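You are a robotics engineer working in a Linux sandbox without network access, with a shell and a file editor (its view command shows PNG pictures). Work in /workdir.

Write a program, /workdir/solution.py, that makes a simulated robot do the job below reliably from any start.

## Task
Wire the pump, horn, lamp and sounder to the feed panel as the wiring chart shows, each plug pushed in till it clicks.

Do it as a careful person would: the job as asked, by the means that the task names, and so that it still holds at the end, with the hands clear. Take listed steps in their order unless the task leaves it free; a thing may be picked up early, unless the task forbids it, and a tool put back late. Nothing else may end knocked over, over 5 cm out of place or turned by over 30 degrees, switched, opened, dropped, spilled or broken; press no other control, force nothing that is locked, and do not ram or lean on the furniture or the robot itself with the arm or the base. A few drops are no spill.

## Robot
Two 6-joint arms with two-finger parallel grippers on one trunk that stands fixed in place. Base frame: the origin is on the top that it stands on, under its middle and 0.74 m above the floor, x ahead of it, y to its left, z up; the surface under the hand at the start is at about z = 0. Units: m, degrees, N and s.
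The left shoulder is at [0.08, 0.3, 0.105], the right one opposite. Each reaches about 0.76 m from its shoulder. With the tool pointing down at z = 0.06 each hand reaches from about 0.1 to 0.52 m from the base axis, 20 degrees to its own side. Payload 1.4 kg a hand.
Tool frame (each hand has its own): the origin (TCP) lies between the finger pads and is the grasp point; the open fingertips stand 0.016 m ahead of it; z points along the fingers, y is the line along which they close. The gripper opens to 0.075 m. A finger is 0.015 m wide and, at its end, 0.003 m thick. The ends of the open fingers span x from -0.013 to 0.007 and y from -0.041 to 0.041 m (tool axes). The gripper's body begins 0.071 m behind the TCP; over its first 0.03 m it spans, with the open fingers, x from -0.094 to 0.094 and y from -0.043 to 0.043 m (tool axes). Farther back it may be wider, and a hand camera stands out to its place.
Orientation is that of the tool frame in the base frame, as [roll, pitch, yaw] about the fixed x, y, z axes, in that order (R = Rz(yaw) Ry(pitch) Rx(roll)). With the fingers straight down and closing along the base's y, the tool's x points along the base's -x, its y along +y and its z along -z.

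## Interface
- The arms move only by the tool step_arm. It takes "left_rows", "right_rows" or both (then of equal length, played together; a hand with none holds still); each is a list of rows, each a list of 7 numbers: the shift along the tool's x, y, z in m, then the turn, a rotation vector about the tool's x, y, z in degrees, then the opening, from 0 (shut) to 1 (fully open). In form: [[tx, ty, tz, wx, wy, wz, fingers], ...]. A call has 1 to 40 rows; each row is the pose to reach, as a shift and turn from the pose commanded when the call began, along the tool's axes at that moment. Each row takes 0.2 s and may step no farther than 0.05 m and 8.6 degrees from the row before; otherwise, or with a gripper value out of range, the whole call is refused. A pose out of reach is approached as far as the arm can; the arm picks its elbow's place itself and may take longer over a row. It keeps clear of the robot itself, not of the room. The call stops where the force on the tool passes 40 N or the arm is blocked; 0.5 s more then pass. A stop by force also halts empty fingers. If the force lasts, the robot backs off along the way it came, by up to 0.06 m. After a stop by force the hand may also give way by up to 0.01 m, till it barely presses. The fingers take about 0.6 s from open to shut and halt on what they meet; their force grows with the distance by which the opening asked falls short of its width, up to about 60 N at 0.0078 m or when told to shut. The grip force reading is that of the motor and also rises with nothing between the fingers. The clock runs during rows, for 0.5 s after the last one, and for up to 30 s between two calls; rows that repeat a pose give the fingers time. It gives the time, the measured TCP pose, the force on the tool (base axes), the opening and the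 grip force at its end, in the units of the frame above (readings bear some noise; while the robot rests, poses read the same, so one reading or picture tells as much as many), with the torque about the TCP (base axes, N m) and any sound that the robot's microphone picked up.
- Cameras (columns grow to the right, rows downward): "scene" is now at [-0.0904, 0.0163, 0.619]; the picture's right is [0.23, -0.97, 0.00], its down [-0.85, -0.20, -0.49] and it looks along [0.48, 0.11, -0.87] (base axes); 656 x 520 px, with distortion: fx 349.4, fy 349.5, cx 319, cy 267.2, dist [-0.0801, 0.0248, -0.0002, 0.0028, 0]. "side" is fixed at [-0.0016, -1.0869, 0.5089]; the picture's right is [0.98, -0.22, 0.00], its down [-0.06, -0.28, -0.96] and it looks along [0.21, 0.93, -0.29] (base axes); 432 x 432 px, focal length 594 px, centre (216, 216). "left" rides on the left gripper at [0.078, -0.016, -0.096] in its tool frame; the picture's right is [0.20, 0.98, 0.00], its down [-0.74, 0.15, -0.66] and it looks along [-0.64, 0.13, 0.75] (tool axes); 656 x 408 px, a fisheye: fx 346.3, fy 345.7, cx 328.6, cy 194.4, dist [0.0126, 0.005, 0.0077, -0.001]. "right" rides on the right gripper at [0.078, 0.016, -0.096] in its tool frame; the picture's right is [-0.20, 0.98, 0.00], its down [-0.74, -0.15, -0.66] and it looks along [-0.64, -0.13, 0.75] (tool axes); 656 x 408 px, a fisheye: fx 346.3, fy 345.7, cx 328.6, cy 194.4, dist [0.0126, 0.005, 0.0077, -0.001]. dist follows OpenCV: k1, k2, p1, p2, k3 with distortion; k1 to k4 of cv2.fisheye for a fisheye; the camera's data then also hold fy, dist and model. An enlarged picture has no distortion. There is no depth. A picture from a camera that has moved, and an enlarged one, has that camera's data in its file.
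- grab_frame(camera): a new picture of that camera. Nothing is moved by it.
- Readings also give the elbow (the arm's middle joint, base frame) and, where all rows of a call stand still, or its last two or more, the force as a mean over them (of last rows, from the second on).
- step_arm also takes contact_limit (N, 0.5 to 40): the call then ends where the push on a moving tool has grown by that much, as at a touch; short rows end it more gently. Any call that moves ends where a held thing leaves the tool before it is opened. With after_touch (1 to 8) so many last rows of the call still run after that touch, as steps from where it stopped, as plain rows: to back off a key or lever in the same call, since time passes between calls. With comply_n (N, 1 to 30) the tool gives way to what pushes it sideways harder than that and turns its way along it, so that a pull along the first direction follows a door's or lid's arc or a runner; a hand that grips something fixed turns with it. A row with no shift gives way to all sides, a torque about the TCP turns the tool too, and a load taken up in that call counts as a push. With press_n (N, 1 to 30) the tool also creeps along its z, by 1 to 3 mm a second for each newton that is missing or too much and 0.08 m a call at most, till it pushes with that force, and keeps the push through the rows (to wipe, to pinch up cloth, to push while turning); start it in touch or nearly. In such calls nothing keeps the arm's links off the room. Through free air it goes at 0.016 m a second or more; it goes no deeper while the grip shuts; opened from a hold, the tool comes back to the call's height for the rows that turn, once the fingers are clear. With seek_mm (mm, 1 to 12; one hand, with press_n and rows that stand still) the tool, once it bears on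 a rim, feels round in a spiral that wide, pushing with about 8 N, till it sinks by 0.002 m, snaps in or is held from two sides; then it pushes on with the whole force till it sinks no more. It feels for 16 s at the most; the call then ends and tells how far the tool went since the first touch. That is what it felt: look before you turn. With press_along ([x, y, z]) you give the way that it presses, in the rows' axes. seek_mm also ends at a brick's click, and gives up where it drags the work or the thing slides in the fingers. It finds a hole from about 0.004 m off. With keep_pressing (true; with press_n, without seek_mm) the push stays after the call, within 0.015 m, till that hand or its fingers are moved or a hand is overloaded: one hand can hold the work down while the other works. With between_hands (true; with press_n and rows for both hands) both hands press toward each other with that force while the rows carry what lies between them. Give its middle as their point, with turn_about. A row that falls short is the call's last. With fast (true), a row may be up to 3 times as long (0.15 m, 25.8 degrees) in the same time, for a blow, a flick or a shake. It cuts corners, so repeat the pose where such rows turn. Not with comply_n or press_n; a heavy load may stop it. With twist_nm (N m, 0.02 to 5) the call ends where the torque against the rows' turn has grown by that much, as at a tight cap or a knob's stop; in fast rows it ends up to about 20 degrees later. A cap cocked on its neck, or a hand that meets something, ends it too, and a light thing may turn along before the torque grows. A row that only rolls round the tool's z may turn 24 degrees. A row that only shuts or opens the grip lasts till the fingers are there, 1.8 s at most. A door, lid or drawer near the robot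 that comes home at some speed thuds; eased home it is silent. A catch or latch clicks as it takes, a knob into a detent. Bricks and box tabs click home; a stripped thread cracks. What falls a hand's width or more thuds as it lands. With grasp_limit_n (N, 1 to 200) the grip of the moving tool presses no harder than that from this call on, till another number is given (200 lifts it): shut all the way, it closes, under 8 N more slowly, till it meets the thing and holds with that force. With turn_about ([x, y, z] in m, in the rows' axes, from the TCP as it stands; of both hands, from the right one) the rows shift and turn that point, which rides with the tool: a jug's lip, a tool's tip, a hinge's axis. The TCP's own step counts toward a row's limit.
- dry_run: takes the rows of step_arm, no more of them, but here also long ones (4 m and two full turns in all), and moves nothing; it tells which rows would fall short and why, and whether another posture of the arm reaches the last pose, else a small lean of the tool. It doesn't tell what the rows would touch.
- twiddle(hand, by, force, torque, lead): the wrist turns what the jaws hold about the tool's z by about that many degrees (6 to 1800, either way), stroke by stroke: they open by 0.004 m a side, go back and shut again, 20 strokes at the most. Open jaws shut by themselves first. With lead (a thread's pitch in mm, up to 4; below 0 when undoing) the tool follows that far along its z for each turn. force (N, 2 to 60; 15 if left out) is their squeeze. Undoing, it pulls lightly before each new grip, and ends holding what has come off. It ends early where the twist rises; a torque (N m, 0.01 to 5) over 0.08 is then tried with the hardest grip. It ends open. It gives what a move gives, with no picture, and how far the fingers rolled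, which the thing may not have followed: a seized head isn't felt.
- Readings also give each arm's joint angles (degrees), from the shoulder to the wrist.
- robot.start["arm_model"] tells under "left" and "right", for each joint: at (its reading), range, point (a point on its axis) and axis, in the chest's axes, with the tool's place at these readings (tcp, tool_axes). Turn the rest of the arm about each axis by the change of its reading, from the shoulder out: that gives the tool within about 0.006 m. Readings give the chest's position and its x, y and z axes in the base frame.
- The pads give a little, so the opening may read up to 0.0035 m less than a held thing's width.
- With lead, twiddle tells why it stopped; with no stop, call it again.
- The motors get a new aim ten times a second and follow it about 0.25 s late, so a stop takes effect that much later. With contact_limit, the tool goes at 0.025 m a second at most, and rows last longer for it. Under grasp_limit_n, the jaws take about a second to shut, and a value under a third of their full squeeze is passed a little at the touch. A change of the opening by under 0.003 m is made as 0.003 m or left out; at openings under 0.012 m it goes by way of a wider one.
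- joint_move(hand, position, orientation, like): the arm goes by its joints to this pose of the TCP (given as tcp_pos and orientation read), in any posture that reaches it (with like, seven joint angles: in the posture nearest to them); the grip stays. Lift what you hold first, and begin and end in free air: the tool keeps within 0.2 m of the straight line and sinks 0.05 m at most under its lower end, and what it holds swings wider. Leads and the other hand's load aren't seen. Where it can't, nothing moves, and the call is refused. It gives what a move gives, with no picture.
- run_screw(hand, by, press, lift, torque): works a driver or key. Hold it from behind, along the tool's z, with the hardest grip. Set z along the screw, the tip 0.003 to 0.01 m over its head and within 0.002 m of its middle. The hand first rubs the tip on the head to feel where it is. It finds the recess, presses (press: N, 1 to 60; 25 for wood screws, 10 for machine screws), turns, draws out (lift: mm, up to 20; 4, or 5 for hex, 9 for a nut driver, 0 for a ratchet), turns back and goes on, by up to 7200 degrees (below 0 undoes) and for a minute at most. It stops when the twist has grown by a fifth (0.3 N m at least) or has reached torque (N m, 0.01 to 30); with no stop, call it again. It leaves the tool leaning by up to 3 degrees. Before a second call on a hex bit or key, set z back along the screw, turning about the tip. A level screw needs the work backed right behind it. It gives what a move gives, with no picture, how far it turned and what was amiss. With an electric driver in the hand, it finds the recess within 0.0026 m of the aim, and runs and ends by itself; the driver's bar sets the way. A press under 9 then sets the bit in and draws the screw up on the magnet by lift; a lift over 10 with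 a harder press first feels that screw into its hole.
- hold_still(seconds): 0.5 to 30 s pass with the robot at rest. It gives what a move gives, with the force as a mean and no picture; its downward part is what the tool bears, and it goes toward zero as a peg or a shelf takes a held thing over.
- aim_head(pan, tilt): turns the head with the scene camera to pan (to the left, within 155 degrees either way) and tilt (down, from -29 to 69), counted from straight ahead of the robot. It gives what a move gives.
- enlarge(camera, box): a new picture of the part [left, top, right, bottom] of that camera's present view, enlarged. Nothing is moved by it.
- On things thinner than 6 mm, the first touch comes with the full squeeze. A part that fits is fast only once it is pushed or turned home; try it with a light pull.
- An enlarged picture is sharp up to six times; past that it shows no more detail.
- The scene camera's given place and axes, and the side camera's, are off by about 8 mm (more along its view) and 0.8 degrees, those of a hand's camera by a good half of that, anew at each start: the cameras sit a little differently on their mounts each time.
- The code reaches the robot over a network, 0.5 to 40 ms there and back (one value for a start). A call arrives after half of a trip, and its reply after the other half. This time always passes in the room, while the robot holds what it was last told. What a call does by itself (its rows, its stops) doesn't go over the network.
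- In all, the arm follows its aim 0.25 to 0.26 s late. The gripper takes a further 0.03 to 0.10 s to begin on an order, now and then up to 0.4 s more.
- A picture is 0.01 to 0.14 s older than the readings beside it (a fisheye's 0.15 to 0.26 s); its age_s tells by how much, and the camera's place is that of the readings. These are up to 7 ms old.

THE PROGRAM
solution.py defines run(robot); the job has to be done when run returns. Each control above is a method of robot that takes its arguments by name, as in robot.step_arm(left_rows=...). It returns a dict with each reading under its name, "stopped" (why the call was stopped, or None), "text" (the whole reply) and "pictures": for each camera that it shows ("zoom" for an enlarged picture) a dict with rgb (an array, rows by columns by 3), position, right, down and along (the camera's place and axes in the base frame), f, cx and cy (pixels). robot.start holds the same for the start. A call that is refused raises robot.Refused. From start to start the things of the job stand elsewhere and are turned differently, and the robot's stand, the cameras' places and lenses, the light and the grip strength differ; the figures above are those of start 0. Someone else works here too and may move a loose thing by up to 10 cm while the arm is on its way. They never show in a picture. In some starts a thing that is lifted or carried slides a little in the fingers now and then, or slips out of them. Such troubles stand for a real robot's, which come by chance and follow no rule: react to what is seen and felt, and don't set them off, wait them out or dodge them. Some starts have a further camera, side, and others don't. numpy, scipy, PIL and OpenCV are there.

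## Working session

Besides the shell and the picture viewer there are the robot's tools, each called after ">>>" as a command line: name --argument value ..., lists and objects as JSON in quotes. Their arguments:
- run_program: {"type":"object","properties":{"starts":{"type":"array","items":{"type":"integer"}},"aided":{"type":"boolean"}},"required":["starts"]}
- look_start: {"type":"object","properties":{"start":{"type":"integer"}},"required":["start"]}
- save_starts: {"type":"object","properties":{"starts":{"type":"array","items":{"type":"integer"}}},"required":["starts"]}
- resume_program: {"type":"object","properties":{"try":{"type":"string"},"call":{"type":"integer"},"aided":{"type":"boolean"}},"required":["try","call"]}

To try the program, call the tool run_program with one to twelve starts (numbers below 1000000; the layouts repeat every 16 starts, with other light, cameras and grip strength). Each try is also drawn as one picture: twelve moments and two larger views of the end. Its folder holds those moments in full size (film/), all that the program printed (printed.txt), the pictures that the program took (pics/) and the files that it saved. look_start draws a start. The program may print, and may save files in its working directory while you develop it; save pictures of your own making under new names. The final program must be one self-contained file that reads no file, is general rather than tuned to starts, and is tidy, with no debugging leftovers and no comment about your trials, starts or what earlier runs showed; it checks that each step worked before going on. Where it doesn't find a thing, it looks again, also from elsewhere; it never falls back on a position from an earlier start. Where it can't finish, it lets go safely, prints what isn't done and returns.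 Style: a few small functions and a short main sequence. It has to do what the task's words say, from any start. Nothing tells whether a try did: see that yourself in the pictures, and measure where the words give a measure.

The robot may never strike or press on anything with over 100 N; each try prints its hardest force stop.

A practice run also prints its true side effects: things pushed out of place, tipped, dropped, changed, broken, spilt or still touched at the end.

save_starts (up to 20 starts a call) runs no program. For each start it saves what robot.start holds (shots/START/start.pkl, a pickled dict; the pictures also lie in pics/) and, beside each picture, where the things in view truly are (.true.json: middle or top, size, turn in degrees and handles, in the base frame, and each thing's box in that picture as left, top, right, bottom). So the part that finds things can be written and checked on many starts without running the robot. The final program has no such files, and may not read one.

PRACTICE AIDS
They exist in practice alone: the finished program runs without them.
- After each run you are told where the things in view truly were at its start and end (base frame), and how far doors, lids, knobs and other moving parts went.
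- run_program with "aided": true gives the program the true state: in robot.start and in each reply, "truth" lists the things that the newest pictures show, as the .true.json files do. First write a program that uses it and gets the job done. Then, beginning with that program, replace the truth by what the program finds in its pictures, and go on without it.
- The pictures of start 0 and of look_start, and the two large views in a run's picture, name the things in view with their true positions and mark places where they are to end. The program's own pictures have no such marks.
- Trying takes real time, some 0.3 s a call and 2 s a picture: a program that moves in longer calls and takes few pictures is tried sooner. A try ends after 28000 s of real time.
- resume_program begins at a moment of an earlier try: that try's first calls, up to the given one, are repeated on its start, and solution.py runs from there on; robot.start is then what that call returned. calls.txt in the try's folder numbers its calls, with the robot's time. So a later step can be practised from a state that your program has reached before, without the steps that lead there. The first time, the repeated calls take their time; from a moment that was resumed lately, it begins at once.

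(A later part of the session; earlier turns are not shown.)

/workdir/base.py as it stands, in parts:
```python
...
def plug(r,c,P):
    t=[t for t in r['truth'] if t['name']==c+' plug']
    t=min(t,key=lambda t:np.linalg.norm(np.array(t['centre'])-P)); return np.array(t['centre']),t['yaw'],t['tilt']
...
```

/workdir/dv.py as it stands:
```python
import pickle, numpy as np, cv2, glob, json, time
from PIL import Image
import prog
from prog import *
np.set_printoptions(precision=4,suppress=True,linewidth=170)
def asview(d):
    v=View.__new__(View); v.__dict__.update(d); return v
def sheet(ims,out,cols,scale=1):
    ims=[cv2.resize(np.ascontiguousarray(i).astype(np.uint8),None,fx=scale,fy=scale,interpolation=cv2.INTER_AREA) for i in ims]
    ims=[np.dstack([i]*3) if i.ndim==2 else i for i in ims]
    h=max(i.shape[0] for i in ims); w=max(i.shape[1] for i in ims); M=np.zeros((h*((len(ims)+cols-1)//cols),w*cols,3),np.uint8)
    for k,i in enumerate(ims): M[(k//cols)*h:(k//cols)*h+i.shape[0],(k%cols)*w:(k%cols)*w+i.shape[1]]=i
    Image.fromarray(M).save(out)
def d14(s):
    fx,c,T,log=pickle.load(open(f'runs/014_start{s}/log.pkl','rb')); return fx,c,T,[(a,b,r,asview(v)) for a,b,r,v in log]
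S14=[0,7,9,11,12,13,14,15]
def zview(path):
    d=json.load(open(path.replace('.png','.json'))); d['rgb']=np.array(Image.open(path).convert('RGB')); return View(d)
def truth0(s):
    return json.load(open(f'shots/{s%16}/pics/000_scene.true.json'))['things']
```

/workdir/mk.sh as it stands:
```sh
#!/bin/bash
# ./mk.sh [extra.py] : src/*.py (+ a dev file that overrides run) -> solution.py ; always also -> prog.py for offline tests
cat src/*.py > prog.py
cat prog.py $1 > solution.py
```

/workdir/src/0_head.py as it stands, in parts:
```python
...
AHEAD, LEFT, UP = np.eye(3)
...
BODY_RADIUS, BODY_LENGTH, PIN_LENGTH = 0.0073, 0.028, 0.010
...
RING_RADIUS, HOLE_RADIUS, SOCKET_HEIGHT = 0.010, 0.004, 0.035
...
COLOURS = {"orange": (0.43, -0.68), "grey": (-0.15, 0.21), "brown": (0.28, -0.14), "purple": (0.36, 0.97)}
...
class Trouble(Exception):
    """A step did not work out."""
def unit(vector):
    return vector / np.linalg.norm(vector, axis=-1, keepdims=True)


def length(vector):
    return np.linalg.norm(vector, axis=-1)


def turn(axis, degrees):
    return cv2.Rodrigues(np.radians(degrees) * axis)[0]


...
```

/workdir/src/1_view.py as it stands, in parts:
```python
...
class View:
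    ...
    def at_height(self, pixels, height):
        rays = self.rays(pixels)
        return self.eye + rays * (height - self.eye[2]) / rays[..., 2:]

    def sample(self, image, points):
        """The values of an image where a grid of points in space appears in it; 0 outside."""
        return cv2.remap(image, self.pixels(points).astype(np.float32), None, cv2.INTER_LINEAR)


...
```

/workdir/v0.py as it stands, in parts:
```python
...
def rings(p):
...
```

View /workdir/pics/a.png

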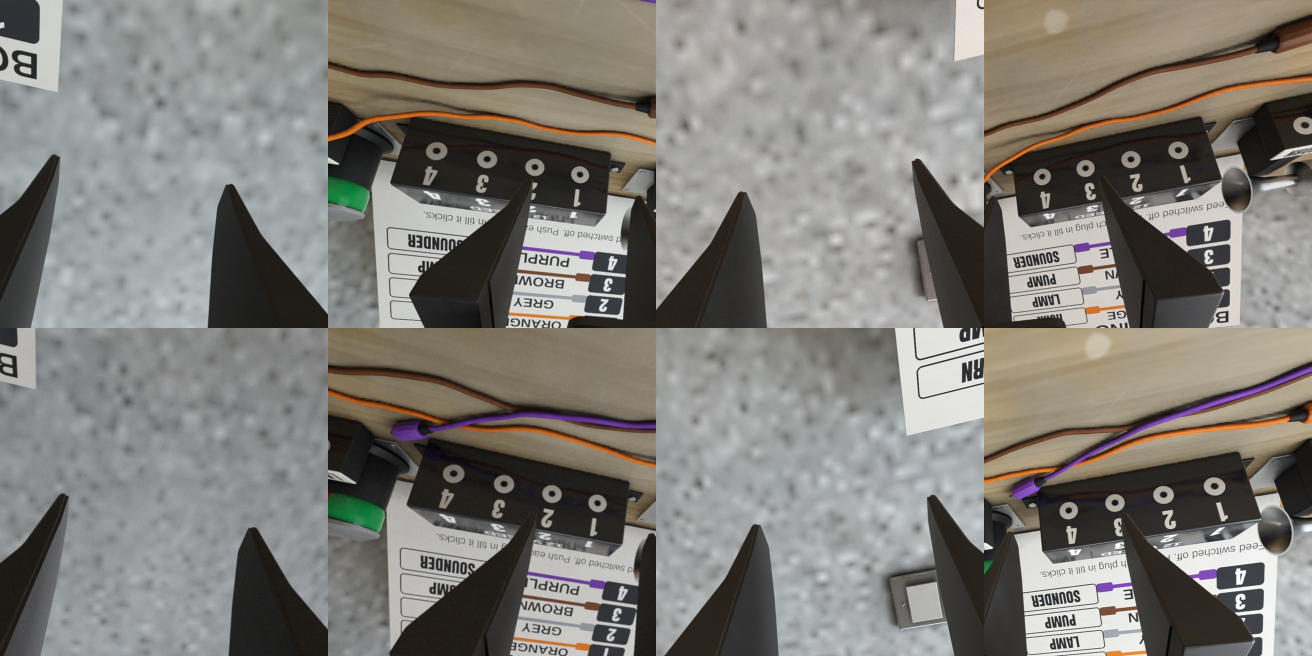

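View /workdir/pics/b.png

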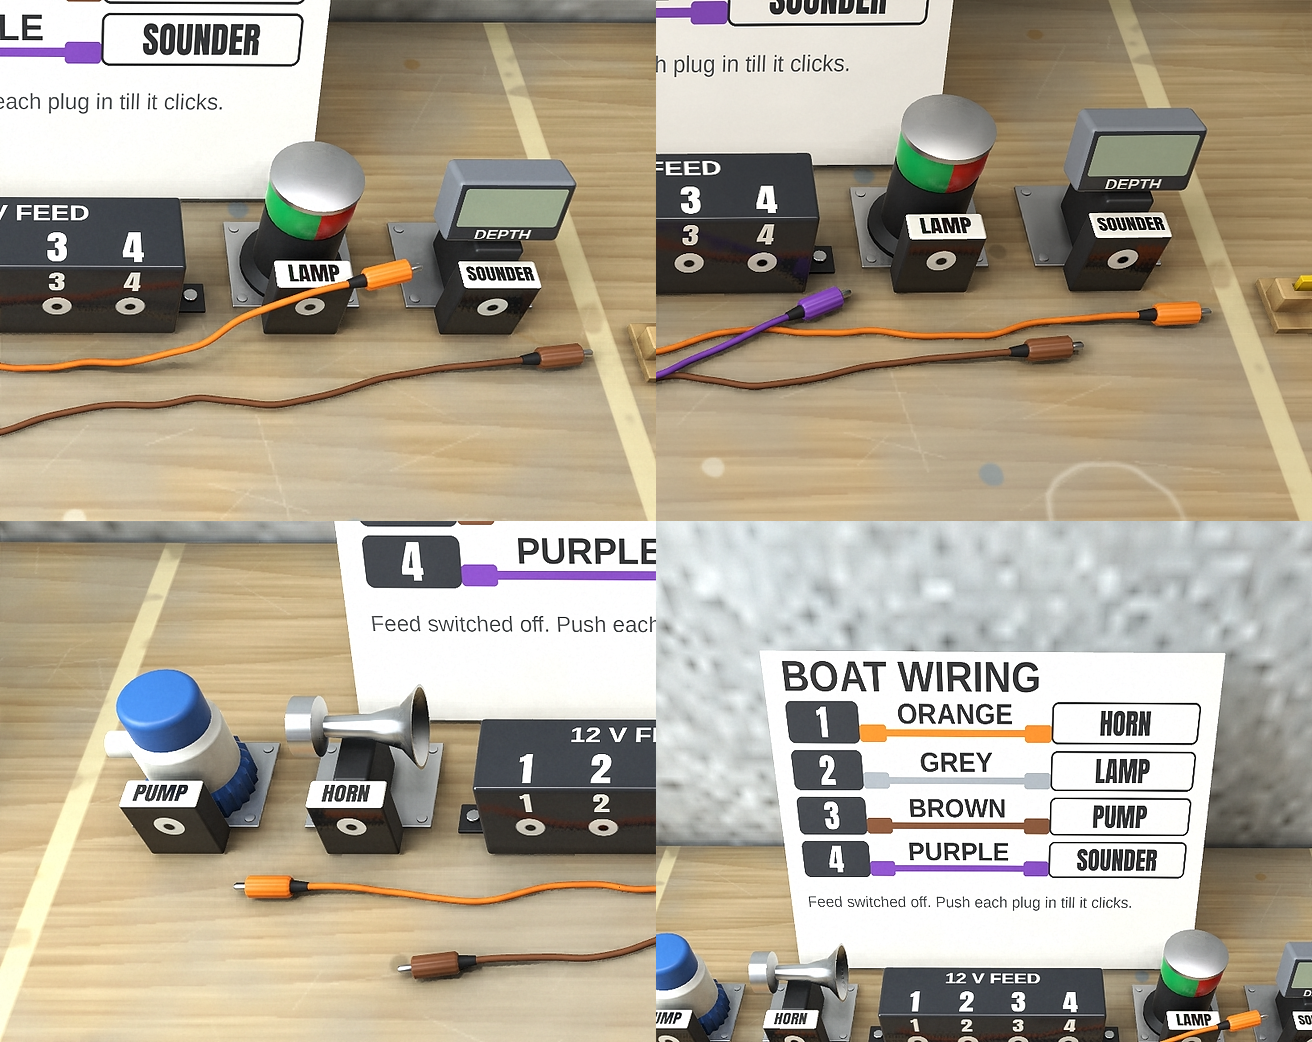

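```bash
cd /workdir/src && cat > 3_find.py <<'E'
# ---------------------------------------------------------------- finding things

@dataclass(eq=False)
class Socket:
    name: str
    place: np.ndarray
    colour: str = ""
    feed: bool = False
    seated: bool = False


@dataclass(eq=False)
class Plug:
    colour: str
    rear: np.ndarray
    aim: np.ndarray
    score: float = 0.0

    @property
    def middle(self):
        return self.rear + self.aim * BODY_LENGTH / 2

    @property
    def point(self):
        return self.rear + self.aim * (BODY_LENGTH + PIN_LENGTH)


def grid(middle, across, along, half_size, step):
    """Points on a plane, as rows by columns by 3."""
    columns, rows = (np.arange(-round(half / step), round(half / step) + 1) * step for half in half_size)
    return middle + columns[None, :, None] * across + rows[:, None, None] * along


def find_rings(view, middle, half_size):
    """The middles of the white socket rings on an upright plane, the clearest first."""
    points = grid(middle, LEFT, UP, half_size, 0.0005)
    radii = length(grid(0, LEFT, UP, (0.013, 0.013), 0.0005))
    ring = np.float32((radii > HOLE_RADIUS) & (radii < RING_RADIUS))
    score = cv2.matchTemplate(np.float32(view.sample(view.rgb.min(2), points)), ring, cv2.TM_CCOEFF_NORMED)
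    peaks = (score == cv2.dilate(score, np.ones((51, 51)))) & (score > 0.5)
    edge = len(ring) // 2
    return points[edge:-edge, edge:-edge][peaks][np.argsort(-score[peaks])]


def feed_row(rings):
    """The four rings that stand evenly in a close row, from left to right."""
    for four in itertools.combinations(rings[:12], 4):
        row = np.array(sorted(four, key=lambda ring: -ring[1]))
        steps = row[:-1] - row[1:]
        if length(steps - steps.mean(0)).max() < 0.004 and length(steps.mean(0) - 0.048 * LEFT) < 0.012:
            return row
    raise Trouble("the four sockets of the feed panel are not in view")


def colour_masks(view):
    """Where a picture has each lead's colour, and where it is black."""
    hue, saturation, value = cv2.split(cv2.cvtColor(view.rgb, cv2.COLOR_RGB2HSV))
    wood = (hue > 8) & (hue < 30) & (saturation > 20) & (saturation < 130) & (value > 80)
    if wood.mean() < 0.05:
        raise Trouble("the bench is not in view")
    smooth = cv2.GaussianBlur(np.float32(view.rgb), (0, 0), 0.7) + 4
    logs = np.log(smooth / np.median(smooth[wood], 0))
    red, blue, light = logs[..., 0] - logs[..., 1], logs[..., 2] - logs[..., 1], logs.mean(2)
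    masks = {
        "orange": (red > 0.1) & (blue < -0.2) & (red < -1.1 * blue) & (logs[..., 0] > -0.5) & (red - blue > 0.45 - light),
        "brown": (red > 0.13) & (blue > -0.45) & (blue < 0.2) & (red > -1.1 * blue) & (light < 0.05),
        "purple": (red > 0) & (blue > 0.4),
        "grey": (red < -0.07) & (blue > 0.12) & (blue < 0.45) & (light > -0.9),
        "black": logs.max(2) < -0.55,
    }
    return {name: np.float32(mask) for name, mask in masks.items()}


def on_plugs(view, rears, aims, pattern):
    """Lay a pattern of points (along the plug, across it, toward the camera) on many plug poses."""
    across = unit(np.cross(view.eye - rears, aims))
    return rears[:, None] + pattern @ np.stack([aims, across, np.cross(aims, across)], 1)


def spots(along, across, out=0.0):
    """A pattern of points from millimetres along and across a plug."""
    return np.array([(a, b, out) for a in along for b in across]) / 1000


def find_plugs(view, masks, colour, height):
    """The plugs of a colour that lie at about this height: a coloured body with a black end, the best first."""
    scale = view.focal / length(view.at_height(np.array(view.rgb.shape[1::-1]) / 2, height) - view.eye)
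    size, step = int(0.008 * scale) | 1, max(1, round(0.0015 * scale))
    rows, columns = np.nonzero(cv2.blur(masks[colour], (size, size))[::step, ::step] > 0.6)
    middles = view.at_height(np.c_[columns, rows] * step, height)
    headings = np.radians(np.arange(0, 360, 7.5))
    best, aims = np.zeros(len(middles)), np.zeros((len(middles), 3))
    for heading in headings if 0 < len(middles) < 30000 else ():
        aim = np.tile([np.cos(heading), np.sin(heading), 0], (len(middles), 1))

        def share(mask, pattern):
            return view.sample(mask, on_plugs(view, middles - aim * BODY_LENGTH / 2, aim, pattern)).mean(1)

        body = share(masks[colour], spots(range(2, 27, 4), (-5.5, -3, 0, 3, 5.5), 3))
        beside = share(masks[colour], np.r_[spots(range(2, 27, 4), (-11, 11)), spots((32, 35), (-5, 5), 7)])
        relief = share(masks["black"] * (1 - masks[colour]), spots((-2, -4.5, -7, -9.5), (-2, 0, 2), 2))
        bare = 1 - share(masks["black"], spots((-6, -10), (-9, 9)))
        score = (body - 0.7 * beside) * np.sqrt(relief * (0.4 + 0.6 * bare))
        aims[score > best] = aim[score > best]
        best = np.maximum(best, score)
    plugs = []
    for index in np.argsort(-best)[:np.sum(best > 0.3)]:
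        if all(length(middles[index] - plug.middle) > 0.02 for plug in plugs):
            plugs.append(Plug(colour, middles[index] - aims[index] * BODY_LENGTH / 2, aims[index], best[index]))
    return plugs


E
cd /workdir && ./mk.sh && cat > t1.py <<'E'
from dv import *
def tiles(s):
    if s in S14: return [l[3] for l in d14(s)[3] if l[0]=='tile']
    return [zview(f'runs/013_start{s}/pics/01{i}_zoom.png') for i in (3,4)]
if __name__=='__main__':
  for s in range(16):
    T=truth0(s); rack=[t for t in T if 'rack' in t['name']][0]['centre']; fx=rack[0]+.015
    t=time.time(); found=[]
    for v in tiles(s):
        M=colour_masks(v)
        for c in COLOURS: found+=find_plugs(v,M,c,BODY_RADIUS)
    out=[]
    for tp in [t for t in T if t['name'].endswith('plug')]:
        c=tp['name'].split()[0]; m=[p for p in found if p.colour==c and length(p.middle-tp['centre'])<0.035]
        out.append('%s%.2f'%(c[0],max(p.score for p in m)) if m else c+'--')
        found=[p for p in found if p not in m]
    print(s,' '.join(out),'| extra',[(p.colour,round(float(p.score),2),(p.middle[:2]-[fx,rack[1]+.515]).round(2).tolist()) for p in found],'%.1fs'%(time.time()-t))
E
python t1.py
```

```text
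0 o0.98 o0.99 grey-- grey-- b0.97 b0.98 p0.97 p0.93 | extra [('brown', 0.69, [-0.03, 0.6]), ('purple', 0.38, [-0.2, 0.15]), ('brown', 0.58, [-0.08, -0.55]), ('brown', 0.56, [0.1, -0.23]), ('brown', 0.55, [-0.11, -0.56]), ('brown', 0.45, [0.24, -0.71]), ('brown', 0.42, [-0.01, -0.5]), ('brown', 0.39, [-0.08, -0.57]), ('brown', 0.33, [0.11, -0.24]), ('purple', 0.44, [0.0, -0.64])] 0.8s
1 o0.97 o0.94 grey-- grey-- b1.00 b0.98 p0.99 p0.84 | extra [('brown', 0.5, [0.03, 0.34]), ('brown', 0.47, [-0.03, 0.66]), ('purple', 0.77, [0.27, 0.11]), ('purple', 0.41, [-0.05, -0.07]), ('purple', 0.41, [-0.05, -0.02]), ('purple', 0.35, [-0.06, -0.09]), ('purple', 0.35, [-0.05, -0.05]), ('purple', 0.32, [-0.05, 0.02]), ('purple', 0.32, [-0.04, 0.05]), ('brown', 0.62, [-0.1, -0.52]), ('brown', 0.61, [0.08, -0.21]), ('brown', 0.59, [-0.13, -0.53]), ('brown', 0.56, [-0.02, -0.47]), ('brown', 0.48, [0.2, -0.67]), ('brown', 0.32, [-0.11, -0.54]), ('purple', 0.53, [-0.02, -0.59]), ('purple', 0.39, [-0.05, -0.03]), ('purple', 0.38, [0.03, -0.04]), ('purple', 0.37, [-0.05, -0.06]), ('purple', 0.36, [-0.06, -0.1]), ('purple', 0.34, [-0.05, -0.08]), ('purple', 0.33, [-0.07, -0.74])] 1.1s
2 o0.85 o0.99 grey-- grey-- b0.99 b0.99 p0.97 p0.89 | extra [('brown', 0.75, [-0.01, 0.65]), ('brown', 0.68, [0.02, 0.1]), ('brown', 0.4, [0.04, 0.05]), ('brown', 0.67, [0.1, -0.23]), ('brown', 0.57, [-0.09, -0.54]), ('brown', 0.55, [-0.12, -0.55]), ('brown', 0.43, [0.22, -0.7]), ('brown', 0.4, [-0.02, -0.48]), ('purple', 0.55, [-0.01, -0.61]), ('purple', 0.33, [-0.18, -0.11])] 0.8s
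3 o0.88 o1.00 grey-- grey-- b0.97 b0.98 p0.97 p0.93 | extra [('brown', 0.65, [-0.03, 0.62]), ('brown', 0.32, [-0.07, 0.29]), ('purple', 0.35, [-0.19, 0.17]), ('purple', 0.33, [-0.19, 0.13]), ('purple', 0.3, [-0.2, 0.1]), ('brown', 0.73, [0.1, -0.24]), ('brown', 0.57, [-0.07, -0.55]), ('brown', 0.53, [-0.11, -0.56]), ('brown', 0.48, [0.0, -0.5]), ('brown', 0.37, [-0.09, -0.58]), ('purple', 0.62, [0.01, -0.63])] 0.9s
4 o0.97 o1.00 grey-- grey-- b0.98 b0.99 p0.97 p0.91 | extra [('orange', 0.36, [0.02, 0.63]), ('brown', 0.69, [-0.02, 0.62]), ('brown', 0.3, [-0.09, 0.17]), ('purple', 0.38, [-0.05, 0.27]), ('purple', 0.37, [-0.08, 0.14]), ('brown', 0.73, [0.11, -0.24]), ('brown', 0.6, [-0.07, -0.56]), ('brown', 0.53, [-0.1, -0.56]), ('brown', 0.46, [-0.09, -0.58]), ('brown', 0.42, [0.01, -0.5]), ('brown', 0.41, [0.25, -0.72]), ('purple', 0.54, [0.01, -0.64])] 0.8s
5 o0.91 o0.99 grey-- grey-- b0.95 b1.00 p0.94 p0.90 | extra [('brown', 0.64, [-0.06, 0.62]), ('brown', 0.31, [-0.08, 0.14]), ('purple', 0.36, [-0.05, 0.3]), ('brown', 0.73, [0.09, -0.22]), ('brown', 0.59, [-0.09, -0.54]), ('brown', 0.52, [-0.11, -0.55]), ('brown', 0.5, [-0.01, -0.48]), ('brown', 0.39, [0.23, -0.69]), ('purple', 0.55, [-0.0, -0.61]), ('purple', 0.36, [-0.07, -0.11])] 0.8s
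6 o0.84 o1.00 grey-- grey-- b0.95 b0.96 p0.99 p0.94 | extra [('orange', 0.31, [0.01, 0.64]), ('brown', 0.69, [-0.03, 0.64]), ('brown', 0.51, [0.05, -0.06]), ('brown', 0.48, [0.05, 0.04]), ('brown', 0.38, [-0.06, 0.09]), ('brown', 0.35, [-0.06, 0.11]), ('purple', 0.91, [0.29, 0.13]), ('purple', 0.4, [-0.22, 0.21]), ('brown', 0.73, [0.1, -0.23]), ('brown', 0.58, [-0.08, -0.55]), ('brown', 0.53, [-0.11, -0.56]), ('brown', 0.51, [-0.01, -0.49]), ('brown', 0.45, [0.23, -0.71]), ('brown', 0.43, [0.05, -0.06]), ('brown', 0.31, [-0.08, -0.57]), ('purple', 0.54, [0.0, -0.62])] 1.2s
7 o0.92 o0.99 grey-- grey-- b0.99 b0.97 p0.98 p0.86 | extra [('brown', 0.7, [-0.03, 0.62]), ('brown', 0.57, [0.35, 0.14]), ('brown', 0.41, [0.25, 0.87]), ('brown', 0.4, [-0.3, 0.58]), ('brown', 0.39, [0.02, 0.05]), ('brown', 0.39, [0.04, 0.09]), ('brown', 0.37, [0.03, -0.05]), ('brown', 0.35, [0.03, 0.18]), ('brown', 0.33, [-0.09, 0.17]), ('brown', 0.3, [0.03, -0.01]), ('purple', 0.76, [0.27, 0.13]), ('purple', 0.36, [-0.1, -0.01]), ('purple', 0.32, [-0.1, 0.3]), ('purple', 0.32, [-0.08, -0.04]), ('brown', 0.71, [0.09, -0.22]), ('brown', 0.6, [-0.09, -0.54]), ('brown', 0.58, [-0.01, -0.48]), ('brown', 0.57, [-0.12, -0.54]), ('brown', 0.43, [0.22, -0.69]), ('brown', 0.34, [-0.1, -0.56]), ('brown', 0.34, [0.03, -0.0]), ('brown', 0.31, [-0.12, -0.24]), ('purple', 0.55, [-0.0, -0.61]), ('purple', 0.32, [-0.06, -0.1])] 1.2s
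8 o1.00 o0.99 grey-- grey-- b0.99 b0.96 p0.96 p0.88 | extra [('orange', 0.38, [0.01, 0.63]), ('brown', 0.89, [0.34, 0.17]), ('brown', 0.68, [-0.03, 0.63]), ('brown', 0.5, [0.03, 0.21]), ('brown', 0.45, [0.34, -0.02]), ('brown', 0.38, [-0.05, 0.11]), ('brown', 0.34, [-0.06, 0.07]), ('brown', 0.34, [-0.05, 0.04]), ('brown', 0.33, [-0.07, 0.24]), ('brown', 0.31, [0.04, 0.11]), ('purple', 0.8, [0.26, 0.16]), ('purple', 0.36, [-0.06, -0.03]), ('purple', 0.36, [-0.14, 0.33]), ('purple', 0.32, [-0.08, 0.02]), ('brown', 0.67, [0.08, -0.2]), ('brown', 0.63, [-0.08, -0.51]), ('brown', 0.63, [-0.11, -0.52]), ('brown', 0.56, [-0.01, -0.46]), ('brown', 0.48, [0.21, -0.66]), ('brown', 0.31, [-0.05, -0.69]), ('purple', 0.58, [0.04, -0.09]), ('purple', 0.47, [-0.0, -0.58]), ('purple', 0.34, [-0.06, -0.03]), ('purple', 0.33, [-0.04, -0.06]), ('purple', 0.3, [-0.07, 0.01])] 1.2s
9 o0.99 o1.00 grey-- grey-- b1.00 b0.97 p0.97 p0.88 | extra [('brown', 0.72, [-0.03, 0.63]), ('brown', 0.5, [0.26, 0.87]), ('brown', 0.37, [-0.04, 0.26]), ('purple', 0.78, [0.29, 0.16]), ('purple', 0.31, [-0.12, 0.21]), ('brown', 0.76, [0.08, -0.25]), ('brown', 0.59, [-0.02, -0.51]), ('brown', 0.59, [-0.1, -0.56]), ('brown', 0.51, [-0.13, -0.57]), ('brown', 0.44, [0.21, -0.73]), ('brown', 0.42, [-0.12, -0.58]), ('brown', 0.38, [-0.1, -0.58]), ('purple', 0.6, [-0.02, -0.64])] 0.9s
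10 o0.94 o0.98 grey-- grey-- b1.00 b0.94 p1.00 p0.92 | extra [('brown', 0.54, [0.04, 0.1]), ('brown', 0.36, [-0.08, 0.21]), ('purple', 0.77, [0.28, 0.15]), ('brown', 0.62, [0.09, -0.22]), ('brown', 0.6, [-0.08, -0.54]), ('brown', 0.59, [-0.11, -0.55]), ('brown', 0.48, [0.23, -0.69]), ('brown', 0.38, [-0.08, -0.56]), ('brown', 0.35, [-0.0, -0.49]), ('brown', 0.31, [0.11, -0.23]), ('purple', 0.49, [-0.0, -0.62])] 0.7s
11 o0.87 o0.95 grey-- grey-- b0.95 b0.91 p0.93 p0.90 | extra [('brown', 0.68, [-0.03, 0.61]), ('brown', 0.67, [0.01, 0.81]), ('brown', 0.45, [0.03, 0.09]), ('brown', 0.43, [0.25, 0.83]), ('brown', 0.42, [0.02, 0.05]), ('brown', 0.39, [0.02, -0.0]), ('brown', 0.33, [0.03, 0.19]), ('brown', 0.3, [-0.09, 0.22]), ('purple', 0.78, [0.27, 0.13]), ('purple', 0.33, [-0.18, 0.12]), ('brown', 0.74, [0.08, -0.22]), ('brown', 0.58, [0.01, -0.21]), ('brown', 0.56, [-0.09, -0.53]), ('brown', 0.55, [-0.01, -0.47]), ('brown', 0.53, [-0.12, -0.54]), ('brown', 0.49, [0.22, -0.68]), ('brown', 0.41, [0.03, -0.09]), ('brown', 0.39, [0.02, 0.05]), ('brown', 0.38, [0.02, 0.0]), ('brown', 0.36, [-0.12, -0.52]), ('brown', 0.35, [-0.08, -0.18]), ('brown', 0.31, [0.02, -0.18]), ('purple', 0.57, [-0.01, -0.6]), ('purple', 0.31, [-0.26, -0.26])] 0.9s
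12 o0.84 o0.99 grey-- grey-- b0.98 b0.94 p0.94 p0.89 | extra [('brown', 0.75, [0.04, 0.85]), ('brown', 0.72, [-0.01, 0.63]), ('brown', 0.45, [0.29, 0.88]), ('brown', 0.37, [-0.07, 0.14]), ('brown', 0.31, [-0.07, 0.11]), ('brown', 0.3, [-0.08, 0.06]), ('purple', 0.92, [0.29, 0.13]), ('brown', 0.72, [0.1, -0.22]), ('brown', 0.58, [-0.01, -0.48]), ('brown', 0.57, [-0.08, -0.53]), ('brown', 0.52, [-0.11, -0.54]), ('brown', 0.49, [0.23, -0.69]), ('brown', 0.36, [-0.03, -0.11]), ('brown', 0.32, [-0.08, -0.55]), ('purple', 0.59, [-0.0, -0.6]), ('purple', 0.33, [-0.21, -0.25])] 0.9s
13 o0.92 o1.00 grey-- grey-- b0.98 b0.98 p0.96 p0.89 | extra [('brown', 0.76, [0.02, 0.87]), ('brown', 0.72, [-0.03, 0.65]), ('brown', 0.5, [0.04, 0.07]), ('brown', 0.5, [0.28, 0.91]), ('brown', 0.45, [0.05, 0.11]), ('brown', 0.43, [0.04, 0.01]), ('brown', 0.31, [-0.07, -0.01]), ('brown', 0.31, [0.04, 0.09]), ('purple', 0.9, [0.29, 0.15]), ('purple', 0.42, [-0.07, 0.02]), ('purple', 0.36, [-0.05, -0.01]), ('purple', 0.33, [-0.08, 0.05]), ('purple', 0.31, [-0.1, 0.14]), ('brown', 0.76, [0.03, -0.33]), ('brown', 0.72, [0.1, -0.21]), ('brown', 0.65, [0.01, -0.47]), ('brown', 0.58, [-0.07, -0.52]), ('brown', 0.53, [0.04, 0.08]), ('brown', 0.51, [-0.1, -0.54]), ('brown', 0.45, [0.25, -0.69]), ('brown', 0.42, [0.04, 0.01]), ('brown', 0.4, [0.03, -0.29]), ('brown', 0.38, [-0.07, -0.54]), ('brown', 0.37, [0.03, -0.04]), ('brown', 0.35, [0.04, -0.2]), ('brown', 0.34, [-0.05, -0.21]), ('purple', 0.56, [0.01, -0.6]), ('purple', 0.49, [0.02, -0.09]), ('purple', 0.36, [-0.07, 0.02]), ('purple', 0.34, [-0.03, -0.06]), ('purple', 0.34, [-0.05, -0.01]), ('purple', 0.3, [-0.03, -0.75])] 1.0s
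14 o1.00 orange-- grey-- grey-- b0.98 b1.00 p1.00 p0.90 | extra [('orange', 0.35, [0.0, 0.63]), ('brown', 0.9, [0.33, 0.15]), ('brown', 0.68, [-0.04, 0.63]), ('brown', 0.46, [0.33, -0.05]), ('brown', 0.41, [0.01, 0.05]), ('brown', 0.4, [0.02, -0.05]), ('brown', 0.38, [0.02, 0.09]), ('brown', 0.38, [0.02, 0.19]), ('brown', 0.35, [0.02, -0.0]), ('brown', 0.34, [-0.09, 0.09]), ('purple', 0.78, [0.26, 0.14]), ('purple', 0.39, [-0.16, 0.3]), ('orange', 0.92, [0.03, -0.25]), ('brown', 0.7, [0.08, -0.22]), ('brown', 0.62, [-0.1, -0.54]), ('brown', 0.6, [-0.12, -0.54]), ('brown', 0.55, [-0.02, -0.48]), ('brown', 0.45, [0.2, -0.69]), ('brown', 0.43, [0.33, -0.04]), ('brown', 0.43, [0.02, -0.05]), ('brown', 0.38, [0.03, -0.1]), ('brown', 0.37, [0.01, -0.0]), ('brown', 0.36, [-0.04, -0.31]), ('brown', 0.32, [-0.11, -0.56]), ('purple', 0.52, [-0.01, -0.61]), ('purple', 0.34, [-0.18, -0.11])] 1.2s
15 o0.99 o1.00 grey-- grey-- b0.99 b0.97 p1.00 p0.92 | extra [('brown', 0.72, [-0.0, 0.66]), ('brown', 0.74, [0.11, -0.23]), ('brown', 0.58, [-0.08, -0.54]), ('brown', 0.55, [0.0, -0.49]), ('brown', 0.51, [-0.1, -0.56]), ('brown', 0.47, [-0.11, -0.54]), ('brown', 0.4, [0.24, -0.71]), ('brown', 0.34, [-0.11, -0.32]), ('brown', 0.34, [-0.08, -0.56]), ('purple', 0.54, [0.01, -0.62]), ('purple', 0.36, [-0.15, -0.15])] 0.8s
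```

```bash
cd /workdir && cat > t2.py <<'E'
from t1 import *
def logs(v):
    hue, saturation, value = cv2.split(cv2.cvtColor(v.rgb, cv2.COLOR_RGB2HSV))
    wood = (hue > 8) & (hue < 30) & (saturation > 20) & (saturation < 130) & (value > 80)
    sm=cv2.GaussianBlur(np.float32(v.rgb),(0,0),0.7)+4; l=np.log(sm/np.median(sm[wood],0))
    return np.dstack([l[...,0]-l[...,1],l[...,2]-l[...,1],l.mean(2)]),np.median(sm[wood],0)
if __name__=='__main__':
  ims=[]
  for s in (0,1,4,7,10,13):
    T=truth0(s); v=tiles(s)[0]; L,w=logs(v); M=colour_masks(v)
    tp=[t for t in T if t['name']=='grey plug'][0]
    G=grid(np.array(tp['centre']),-LEFT,-AHEAD,(0.05,0.035),0.0005)
    ims+=[v.sample(v.rgb,G),v.sample(np.dstack([M['grey'],M['black'],M['purple']])*255,G),np.clip(128+v.sample(L,G)*[400,400,100],0,255)]
    print(s,w)
  sheet(ims,'pics/a.png',6,1)
E
python t2.py
```

```text
0 [204.514  187.7142 159.384 ]
1 [200.2288 186.8028 155.4615]
4 [213.5022 191.335  159.9425]
7 [189.2019 174.7688 143.7278]
10 [201.299  182.7132 150.3953]
13 [201.394  180.6212 146.7915]
```

View /workdir/pics/a.png

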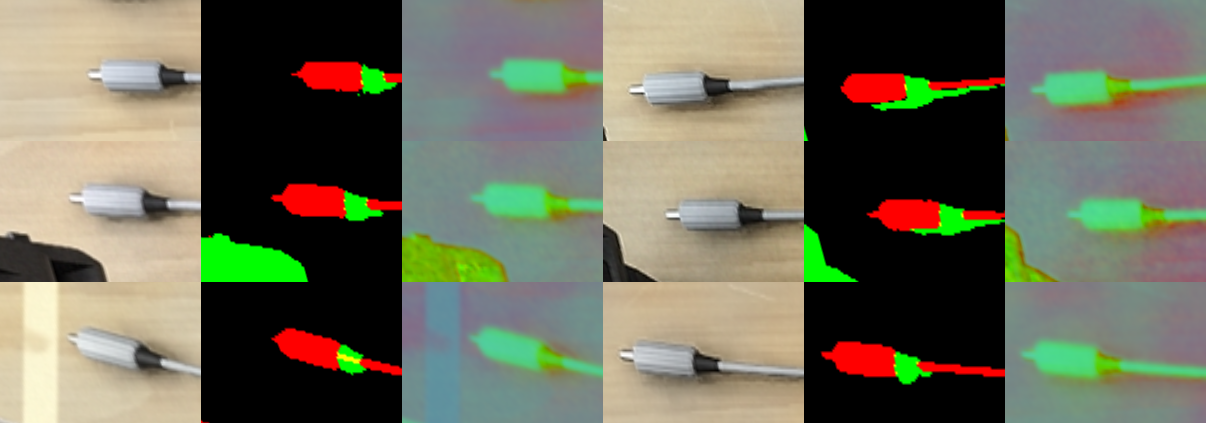

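```bash
cd /workdir && python - <<'E'
s=open('src/3_find.py').read()
i=s.index('def find_plugs')
s=s[:i]+'''def find_plugs(view, masks, colour, height):
    """The plugs of a colour that lie at about this height, the best first: body, black relief, cable."""
    own, black = masks[colour], masks["black"] * (1 - masks[colour])
    scale = view.focal / length(view.at_height(np.array(own.shape[::-1]) / 2, height) - view.eye)

    def round_about(mask, size):
        return cv2.blur(mask, (int(size * scale) | 1,) * 2)

    def share(mask, pattern):
        return view.sample(mask, on_plugs(view, middles - aim * BODY_LENGTH / 2, aim, pattern)).mean(1)

    likely = (round_about(own, 0.008) > 0.6) & (round_about(own, 0.05) < 0.6) & (round_about(black, 0.045) > 0.005)
    step = max(1, round(0.0015 * scale))
    middles = view.at_height(np.argwhere(likely[::step, ::step])[:30000, ::-1] * step, height)
    if not len(middles):
        return []
    best, aims = np.zeros(len(middles)), np.zeros((len(middles), 3))
    for heading in np.arange(0, 360, 7.5):
        aim = np.tile(turn(UP, heading) @ AHEAD, (len(middles), 1))
        body = share(own, spots(range(2, 27, 4), (-5.5, -3, 0, 3, 5.5), 3))
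        beside = share(own, np.r_[spots(range(2, 27, 4), (-11, 11)), spots((32, 35), (-5, 5), 7)])
        relief = share(black, spots((-2, -4.5, -7, -9.5), (-2, 0, 2), 2))
        bare = 1 - share(black, spots((-6, -10), (-9, 9)))
        cable = np.minimum(2 * share(own, spots((-15, -17, -19), (-2, 0, 2))), 1)
        score = (body - 0.7 * beside) * np.sqrt(relief * (0.4 + 0.6 * bare) * (0.4 + 0.6 * cable))
        aims[score > best] = aim[score > best]
        best = np.maximum(best, score)
    plugs = []
    for index in np.argsort(-best)[:np.sum(best > 0.4)]:
        if all(length(middles[index] - plug.middle) > 0.02 for plug in plugs):
            plugs.append(Plug(colour, middles[index] - aims[index] * BODY_LENGTH / 2, aims[index], best[index]))
    return plugs


'''
open('src/3_find.py','w').write(s)
s=open('t1.py').read()
s=s.replace("for p in found],'%.1fs'","for p in found if p.middle[0]<fx+0.07 and p.middle[0]>0 and abs(p.middle[1]-rack[1]-.515)<0.56 and p.score>0.5],'%.1fs'")
open('t1.py','w').write(s)
E
./mk.sh; python t1.py
```

```text
0 o0.90 o0.99 g0.95 g0.99 b0.97 b0.98 p0.95 p0.90 | extra [('grey', 0.59, [0.03, -0.17]), ('grey', 0.58, [0.05, 0.18]), ('grey', 0.56, [0.04, 0.21]), ('grey', 0.51, [-0.37, 0.27]), ('grey', 0.51, [0.06, 0.14]), ('grey', 0.64, [0.05, -0.2]), ('grey', 0.62, [0.05, -0.36]), ('grey', 0.61, [-0.38, -0.51]), ('grey', 0.57, [0.05, -0.33]), ('grey', 0.56, [-0.3, -0.49]), ('grey', 0.56, [0.02, -0.33]), ('grey', 0.53, [-0.39, -0.44]), ('grey', 0.52, [0.07, -0.17]), ('grey', 0.51, [-0.33, -0.46]), ('grey', 0.51, [0.02, -0.21]), ('grey', 0.51, [0.03, -0.17])] 4.3s
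1 o0.94 o0.94 g0.98 g0.98 b1.00 b0.98 p0.99 p0.84 | extra [('grey', 0.56, [0.05, 0.21]), ('grey', 0.55, [0.06, -0.01]), ('grey', 0.52, [0.07, 0.29]), ('grey', 0.5, [-0.35, 0.2]), ('grey', 0.65, [0.03, -0.21]), ('grey', 0.62, [0.03, -0.3]), ('grey', 0.6, [-0.35, -0.43]), ('grey', 0.6, [0.04, -0.17]), ('grey', 0.59, [0.03, -0.33]), ('grey', 0.57, [-0.27, -0.41]), ('grey', 0.53, [0.02, -0.27]), ('grey', 0.5, [0.06, -0.14])] 5.2s
2 o0.71 o0.99 g0.86 g1.00 b0.99 b0.99 p0.97 p0.89 | extra [('grey', 0.59, [0.06, 0.23]), ('grey', 0.53, [0.06, 0.36]), ('grey', 0.53, [-0.34, 0.26]), ('grey', 0.53, [0.04, 0.16]), ('grey', 0.53, [0.06, 0.2]), ('grey', 0.66, [0.05, -0.32]), ('grey', 0.66, [-0.39, -0.39]), ('grey', 0.64, [0.05, -0.19]), ('grey', 0.64, [0.05, -0.22]), ('grey', 0.6, [0.04, -0.35]), ('grey', 0.58, [0.01, -0.32]), ('grey', 0.57, [-0.32, -0.35]), ('grey', 0.57, [-0.31, -0.37]), ('grey', 0.5, [0.02, -0.2]), ('grey', 0.5, [-0.39, -0.32]), ('grey', 0.5, [-0.39, -0.35])] 5.3s
3 o0.88 o0.99 g1.00 g1.00 b0.97 b0.98 p0.95 p0.93 | extra [('grey', 0.55, [0.07, 0.27]), ('grey', 0.54, [0.05, 0.34]), ('grey', 0.52, [0.06, 0.31]), ('grey', 0.52, [0.06, 0.22]), ('grey', 0.51, [-0.34, 0.29]), ('grey', 0.7, [-0.38, -0.35]), ('grey', 0.64, [0.06, -0.33]), ('grey', 0.62, [0.06, -0.2]), ('grey', 0.62, [0.05, -0.23]), ('grey', 0.57, [0.05, -0.36]), ('grey', 0.54, [0.03, -0.33]), ('grey', 0.54, [-0.31, -0.31]), ('grey', 0.52, [-0.38, -0.29]), ('grey', 0.51, [0.03, -0.21]), ('grey', 0.5, [-0.33, -0.29])] 5.3s
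4 o0.94 o1.00 g1.00 g0.99 b0.98 b0.99 p0.97 p0.91 | extra [('grey', 0.56, [0.06, 0.32]), ('grey', 0.55, [0.06, 0.22]), ('grey', 0.54, [0.04, 0.15]), ('grey', 0.53, [0.06, 0.34]), ('grey', 0.5, [0.06, 0.18]), ('grey', 0.63, [-0.33, -0.41]), ('grey', 0.61, [0.06, -0.24]), ('grey', 0.59, [-0.24, -0.39]), ('grey', 0.58, [0.06, -0.2]), ('grey', 0.58, [0.06, -0.37]), ('grey', 0.58, [0.06, -0.33]), ('grey', 0.55, [0.03, -0.34]), ('grey', 0.54, [-0.33, -0.34]), ('grey', 0.54, [-0.25, -0.37]), ('grey', 0.52, [-0.28, -0.35]), ('grey', 0.52, [0.03, -0.21])] 5.1s
5 o0.86 o0.99 g0.97 g0.99 b0.95 b1.00 p0.94 p0.90 | extra [('grey', 0.62, [0.05, 0.22]), ('grey', 0.56, [0.07, 0.03]), ('grey', 0.54, [0.02, 0.34]), ('grey', 0.51, [0.03, 0.32]), ('grey', 0.5, [0.03, 0.22]), ('grey', 0.67, [-0.39, -0.34]), ('grey', 0.63, [0.06, -0.08]), ('grey', 0.63, [0.03, -0.22]), ('grey', 0.62, [0.04, -0.19]), ('grey', 0.62, [0.04, -0.35]), ('grey', 0.62, [0.04, -0.32]), ('grey', 0.59, [0.01, -0.32]), ('grey', 0.57, [-0.31, -0.33]), ('grey', 0.53, [0.01, -0.19]), ('grey', 0.51, [0.06, -0.03]), ('grey', 0.51, [-0.33, -0.29]), ('grey', 0.5, [-0.39, -0.28])] 5.9s
6 o0.84 o0.99 g0.92 g0.94 b0.94 b0.96 p0.99 p0.94 | extra [('grey', 0.56, [0.05, 0.23]), ('grey', 0.52, [0.03, 0.16]), ('grey', 0.5, [0.05, 0.19]), ('grey', 0.68, [0.05, -0.22]), ('grey', 0.65, [-0.34, -0.4]), ('grey', 0.64, [0.05, -0.19]), ('grey', 0.63, [0.05, -0.35]), ('grey', 0.62, [0.05, -0.33]), ('grey', 0.61, [-0.25, -0.38]), ('grey', 0.51, [-0.29, -0.34])] 5.5s
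7 o0.91 o0.99 g0.96 g1.00 b0.99 b0.97 p0.98 p0.86 | extra [('grey', 0.56, [0.07, -0.03]), ('grey', 0.54, [0.05, 0.22]), ('grey', 0.51, [0.02, 0.15]), ('grey', 0.67, [-0.33, -0.39]), ('grey', 0.61, [0.04, -0.22]), ('grey', 0.59, [0.05, -0.32]), ('grey', 0.59, [0.05, -0.19]), ('grey', 0.58, [0.04, -0.35]), ('grey', 0.56, [-0.25, -0.38]), ('grey', 0.53, [0.07, -0.15]), ('grey', 0.53, [-0.27, -0.35]), ('grey', 0.5, [0.01, -0.32]), ('grey', 0.5, [-0.33, -0.34])] 6.1s
8 o1.00 o0.99 g1.00 g0.68 b0.99 b0.96 p0.96 p0.88 | extra [('grey', 0.54, [0.07, -0.02]), ('grey', 0.52, [0.07, 0.04]), ('grey', 0.52, [-0.26, 0.39]), ('grey', 0.64, [-0.27, -0.37]), ('grey', 0.6, [0.04, -0.3]), ('grey', 0.57, [0.04, -0.2]), ('grey', 0.56, [0.04, -0.32]), ('grey', 0.55, [0.05, -0.17]), ('grey', 0.51, [0.07, -0.14])] 7.0s
9 o0.99 o1.00 g1.00 g0.83 b1.00 b0.97 p0.94 p0.88 | extra [('grey', 0.53, [-0.36, 0.0]), ('grey', 0.52, [0.04, 0.34]), ('grey', 0.52, [0.04, 0.22]), ('grey', 0.64, [-0.35, -0.35]), ('grey', 0.6, [0.04, -0.21]), ('grey', 0.6, [0.04, -0.34]), ('grey', 0.58, [0.04, -0.24]), ('grey', 0.57, [0.0, -0.34]), ('grey', 0.56, [0.03, -0.37]), ('grey', 0.51, [-0.35, -0.29]), ('grey', 0.5, [-0.36, -0.31]), ('grey', 0.5, [0.01, -0.21])] 5.3s
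10 o0.92 o0.98 g0.80 g0.89 b1.00 b0.94 p1.00 p0.92 | extra [('grey', 0.57, [0.03, -0.16]), ('grey', 0.57, [0.07, 0.09]), ('grey', 0.56, [0.06, 0.15]), ('grey', 0.56, [0.05, 0.19]), ('grey', 0.5, [-0.34, 0.14]), ('grey', 0.67, [-0.33, -0.5]), ('grey', 0.61, [0.05, -0.35]), ('grey', 0.56, [0.05, -0.19]), ('grey', 0.56, [0.03, -0.16]), ('grey', 0.55, [-0.25, -0.48]), ('grey', 0.54, [0.05, -0.32]), ('grey', 0.53, [0.02, -0.33]), ('grey', 0.51, [-0.27, -0.45]), ('grey', 0.51, [0.07, -0.16]), ('grey', 0.51, [0.03, -0.28]), ('grey', 0.51, [0.05, -0.22])] 5.6s
11 o0.87 o0.93 g0.95 g0.99 b0.91 b0.90 p0.93 p0.89 | extra [('grey', 0.6, [0.07, 0.03]), ('grey', 0.6, [0.07, 0.22]), ('grey', 0.53, [0.06, 0.27]), ('grey', 0.53, [0.04, 0.34]), ('grey', 0.52, [0.04, 0.22]), ('grey', 0.51, [0.04, 0.31]), ('grey', 0.64, [-0.38, -0.33]), ('grey', 0.6, [0.04, -0.34]), ('grey', 0.59, [0.04, -0.31]), ('grey', 0.59, [0.07, -0.08]), ('grey', 0.57, [-0.3, -0.32]), ('grey', 0.56, [0.04, -0.21]), ('grey', 0.53, [-0.32, -0.28]), ('grey', 0.52, [0.07, -0.03]), ('grey', 0.51, [-0.42, -0.01]), ('grey', 0.51, [0.04, -0.18]), ('grey', 0.5, [0.06, -0.15]), ('brown', 0.55, [0.02, -0.21])] 5.3s
12 o0.71 o0.99 g0.94 g1.00 b0.98 b0.94 p0.93 p0.88 | extra [('grey', 0.57, [0.06, 0.32]), ('grey', 0.56, [0.06, 0.35]), ('grey', 0.55, [0.06, 0.23]), ('grey', 0.51, [0.03, 0.16]), ('grey', 0.51, [-0.39, 0.3]), ('grey', 0.5, [-0.35, 0.45]), ('grey', 0.63, [-0.38, -0.33]), ('grey', 0.63, [0.06, -0.22]), ('grey', 0.61, [0.06, -0.18]), ('grey', 0.6, [0.05, -0.31]), ('grey', 0.58, [0.05, -0.34]), ('grey', 0.57, [-0.3, -0.31]), ('grey', 0.53, [-0.31, -0.29]), ('grey', 0.52, [0.02, -0.19]), ('grey', 0.52, [0.02, -0.31])] 4.9s
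13 o0.83 o1.00 g1.00 g1.00 b0.98 b0.98 p0.95 p0.86 | extra [('grey', 0.53, [0.05, 0.37]), ('grey', 0.53, [0.06, 0.24]), ('grey', 0.52, [-0.42, -0.0]), ('grey', 0.52, [0.03, 0.18]), ('grey', 0.51, [-0.37, 0.46]), ('grey', 0.62, [-0.38, -0.33]), ('grey', 0.6, [0.06, -0.17]), ('grey', 0.58, [-0.31, -0.29]), ('grey', 0.57, [0.06, -0.21]), ('grey', 0.56, [0.06, -0.34]), ('grey', 0.55, [-0.3, -0.31]), ('grey', 0.55, [0.06, -0.31])] 5.3s
14 o0.97 orange-- g1.00 g1.00 b0.96 b1.00 p1.00 p0.90 | extra [('grey', 0.62, [0.06, 0.03]), ('grey', 0.59, [0.07, 0.23]), ('grey', 0.57, [0.06, -0.02]), ('grey', 0.54, [0.06, 0.28]), ('grey', 0.52, [-0.25, 0.25]), ('grey', 0.51, [-0.3, -0.05]), ('grey', 0.51, [0.04, 0.2]), ('grey', 0.51, [0.04, 0.22]), ('grey', 0.5, [0.02, 0.16]), ('orange', 0.92, [0.03, -0.25]), ('grey', 0.69, [-0.29, -0.39]), ('grey', 0.64, [0.02, -0.16]), ('grey', 0.59, [-0.21, -0.38]), ('grey', 0.59, [0.03, -0.35]), ('grey', 0.59, [0.04, -0.19]), ('grey', 0.59, [0.04, -0.32]), ('grey', 0.55, [0.06, -0.15]), ('grey', 0.52, [0.02, -0.28]), ('grey', 0.51, [-0.23, -0.34])] 6.1s
15 o0.92 o1.00 g0.93 g1.00 b0.99 b0.97 p1.00 p0.92 | extra [('grey', 0.58, [-0.3, 0.47]), ('grey', 0.52, [0.05, 0.17]), ('grey', 0.52, [-0.33, 0.31]), ('grey', 0.51, [0.07, 0.36]), ('grey', 0.67, [-0.33, -0.33]), ('grey', 0.62, [0.06, -0.19]), ('grey', 0.62, [0.06, -0.32]), ('grey', 0.61, [0.06, -0.22]), ('grey', 0.56, [0.06, -0.35]), ('grey', 0.56, [-0.25, -0.32]), ('grey', 0.54, [-0.26, -0.29]), ('grey', 0.52, [-0.28, -0.28])] 5.3s
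```

```bash
cd /workdir && python - <<'E'
s=open('src/3_find.py').read()
s=s.replace('''        "grey": (red < -0.07) & (blue > 0.12) & (blue < 0.45) & (light > -0.9),
        "black": logs.max(2) < -0.55,
    }
''','''        "grey": (red < -0.06) & (blue > 0.11) & (blue < 0.45) & ~dark,
    }
    masks["black"] = dark & ~masks["brown"] & ~masks["purple"]
''').replace('''    masks = {
''','''    dark = logs.max(2) < -0.6
    masks = {
''')
s=s.replace('own, black = masks[colour], masks["black"] * (1 - masks[colour])','own, black = masks[colour], masks["black"]')
s=s.replace('''        beside = share(own, np.r_[spots(range(2, 27, 4), (-11, 11)), spots((32, 35), (-5, 5), 7)])
''','''        beside = share(own, np.r_[spots(range(2, 27, 4), (-11, 11)), spots((-8, -14, -20), (-8, 8)), spots((32, 35), (-6, 6), 7)])
''').replace('''        bare = 1 - share(black, spots((-6, -10), (-9, 9)))
''','''        bare = 1 - share(black, spots(range(-18, 27, 6), (-13, 13)))
''').replace("(body - 0.7 * beside) * np.sqrt(relief * (0.4 + 0.6 * bare) * (0.4 + 0.6 * cable))","(body - 1.5 * beside) * np.sqrt(relief * bare * (0.4 + 0.6 * cable))")
s=s.replace("(round_about(own, 0.05) < 0.6)","(round_about(own, 0.04) < 0.55)")
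open('src/3_find.py','w').write(s)
s=open('t1.py').read()
s=s.replace("[(p.colour,round(float(p.score),2),(p.middle[:2]-[fx,rack[1]+.515]).round(2).tolist()) for p in found if","[(p.colour[0],round(float(p.score),2),(p.middle[:2]-[fx,rack[1]+.515]).round(2).tolist()) for p in sorted(found,key=lambda p:-p.score) if").replace("p.score>0.5]","p.score>0.4][:2]")
open('t1.py','w').write(s)
E
./mk.sh; python t1.py
```

```text
0 o0.78 o0.87 g0.97 g1.00 b0.99 b0.98 p0.95 p0.90 | extra [('g', 0.46, [0.05, 0.21]), ('g', 0.46, [0.03, -0.17])] 4.2s
1 o0.90 o0.84 g1.00 g1.00 b1.00 b0.98 p1.00 p0.87 | extra [('g', 0.43, [0.04, 0.24]), ('g', 0.42, [0.03, -0.33])] 5.0s
2 o0.59 o0.91 g0.93 g1.00 b0.99 b0.99 p0.97 p0.86 | extra [('g', 0.48, [0.04, -0.35]), ('g', 0.47, [0.06, 0.23])] 4.1s
3 o0.79 o0.90 g1.00 g1.00 b0.98 b0.98 p0.97 p0.93 | extra [('g', 0.49, [0.06, -0.23])] 3.5s
4 o0.84 o0.82 g1.00 g0.99 b0.98 b0.99 p0.98 p0.86 | extra [('g', 0.43, [0.04, -0.21]), ('g', 0.41, [0.06, 0.22])] 3.6s
5 o0.76 o0.91 g1.00 g0.99 b0.97 b1.00 p0.94 p0.90 | extra [('g', 0.44, [0.04, -0.22])] 3.8s
6 o0.94 o0.93 g1.00 g1.00 b0.99 b0.96 p1.00 p0.94 | extra [('g', 0.47, [0.05, 0.23]), ('g', 0.44, [0.05, -0.23])] 4.6s
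7 o0.79 o0.85 g0.99 g1.00 b0.99 b0.96 p0.98 p0.79 | extra [('g', 0.43, [0.05, 0.22]), ('g', 0.41, [-0.37, -0.07])] 4.4s
8 o0.85 o0.84 g1.00 g0.60 b0.99 b0.96 p0.96 p0.88 | extra [] 5.1s
9 o0.85 o0.86 g1.00 g0.65 b1.00 b0.97 p0.94 p0.88 | extra [('g', 0.48, [0.04, -0.24]), ('g', 0.44, [0.01, -0.21])] 4.0s
10 o0.80 o0.85 g0.94 g0.97 b1.00 b0.94 p1.00 p0.92 | extra [('g', 0.54, [0.03, -0.16]), ('g', 0.47, [0.05, -0.35])] 4.2s
11 o0.72 o0.71 g1.00 g1.00 b0.92 b0.90 p0.93 p0.89 | extra [('g', 0.43, [0.06, 0.27]), ('g', 0.41, [0.04, 0.22])] 4.4s
12 o0.63 o0.86 g1.00 g1.00 b0.98 b0.94 p0.93 p0.88 | extra [('g', 0.46, [-0.41, -0.01]), ('g', 0.46, [0.06, -0.22])] 3.9s
13 o0.84 o0.87 g1.00 g1.00 b0.98 b0.98 p0.95 p0.75 | extra [('b', 0.48, [0.03, -0.33]), ('g', 0.45, [-0.42, -0.01])] 4.3s
14 o0.92 orange-- g1.00 g1.00 b1.00 b1.00 p0.99 p0.89 | extra [('o', 0.87, [0.03, -0.25]), ('g', 0.46, [0.02, -0.28])] 4.5s
15 o0.91 o0.89 g1.00 g1.00 b0.99 b0.97 p1.00 p0.92 | extra [('g', 0.53, [0.06, -0.23])] 4.8s
```

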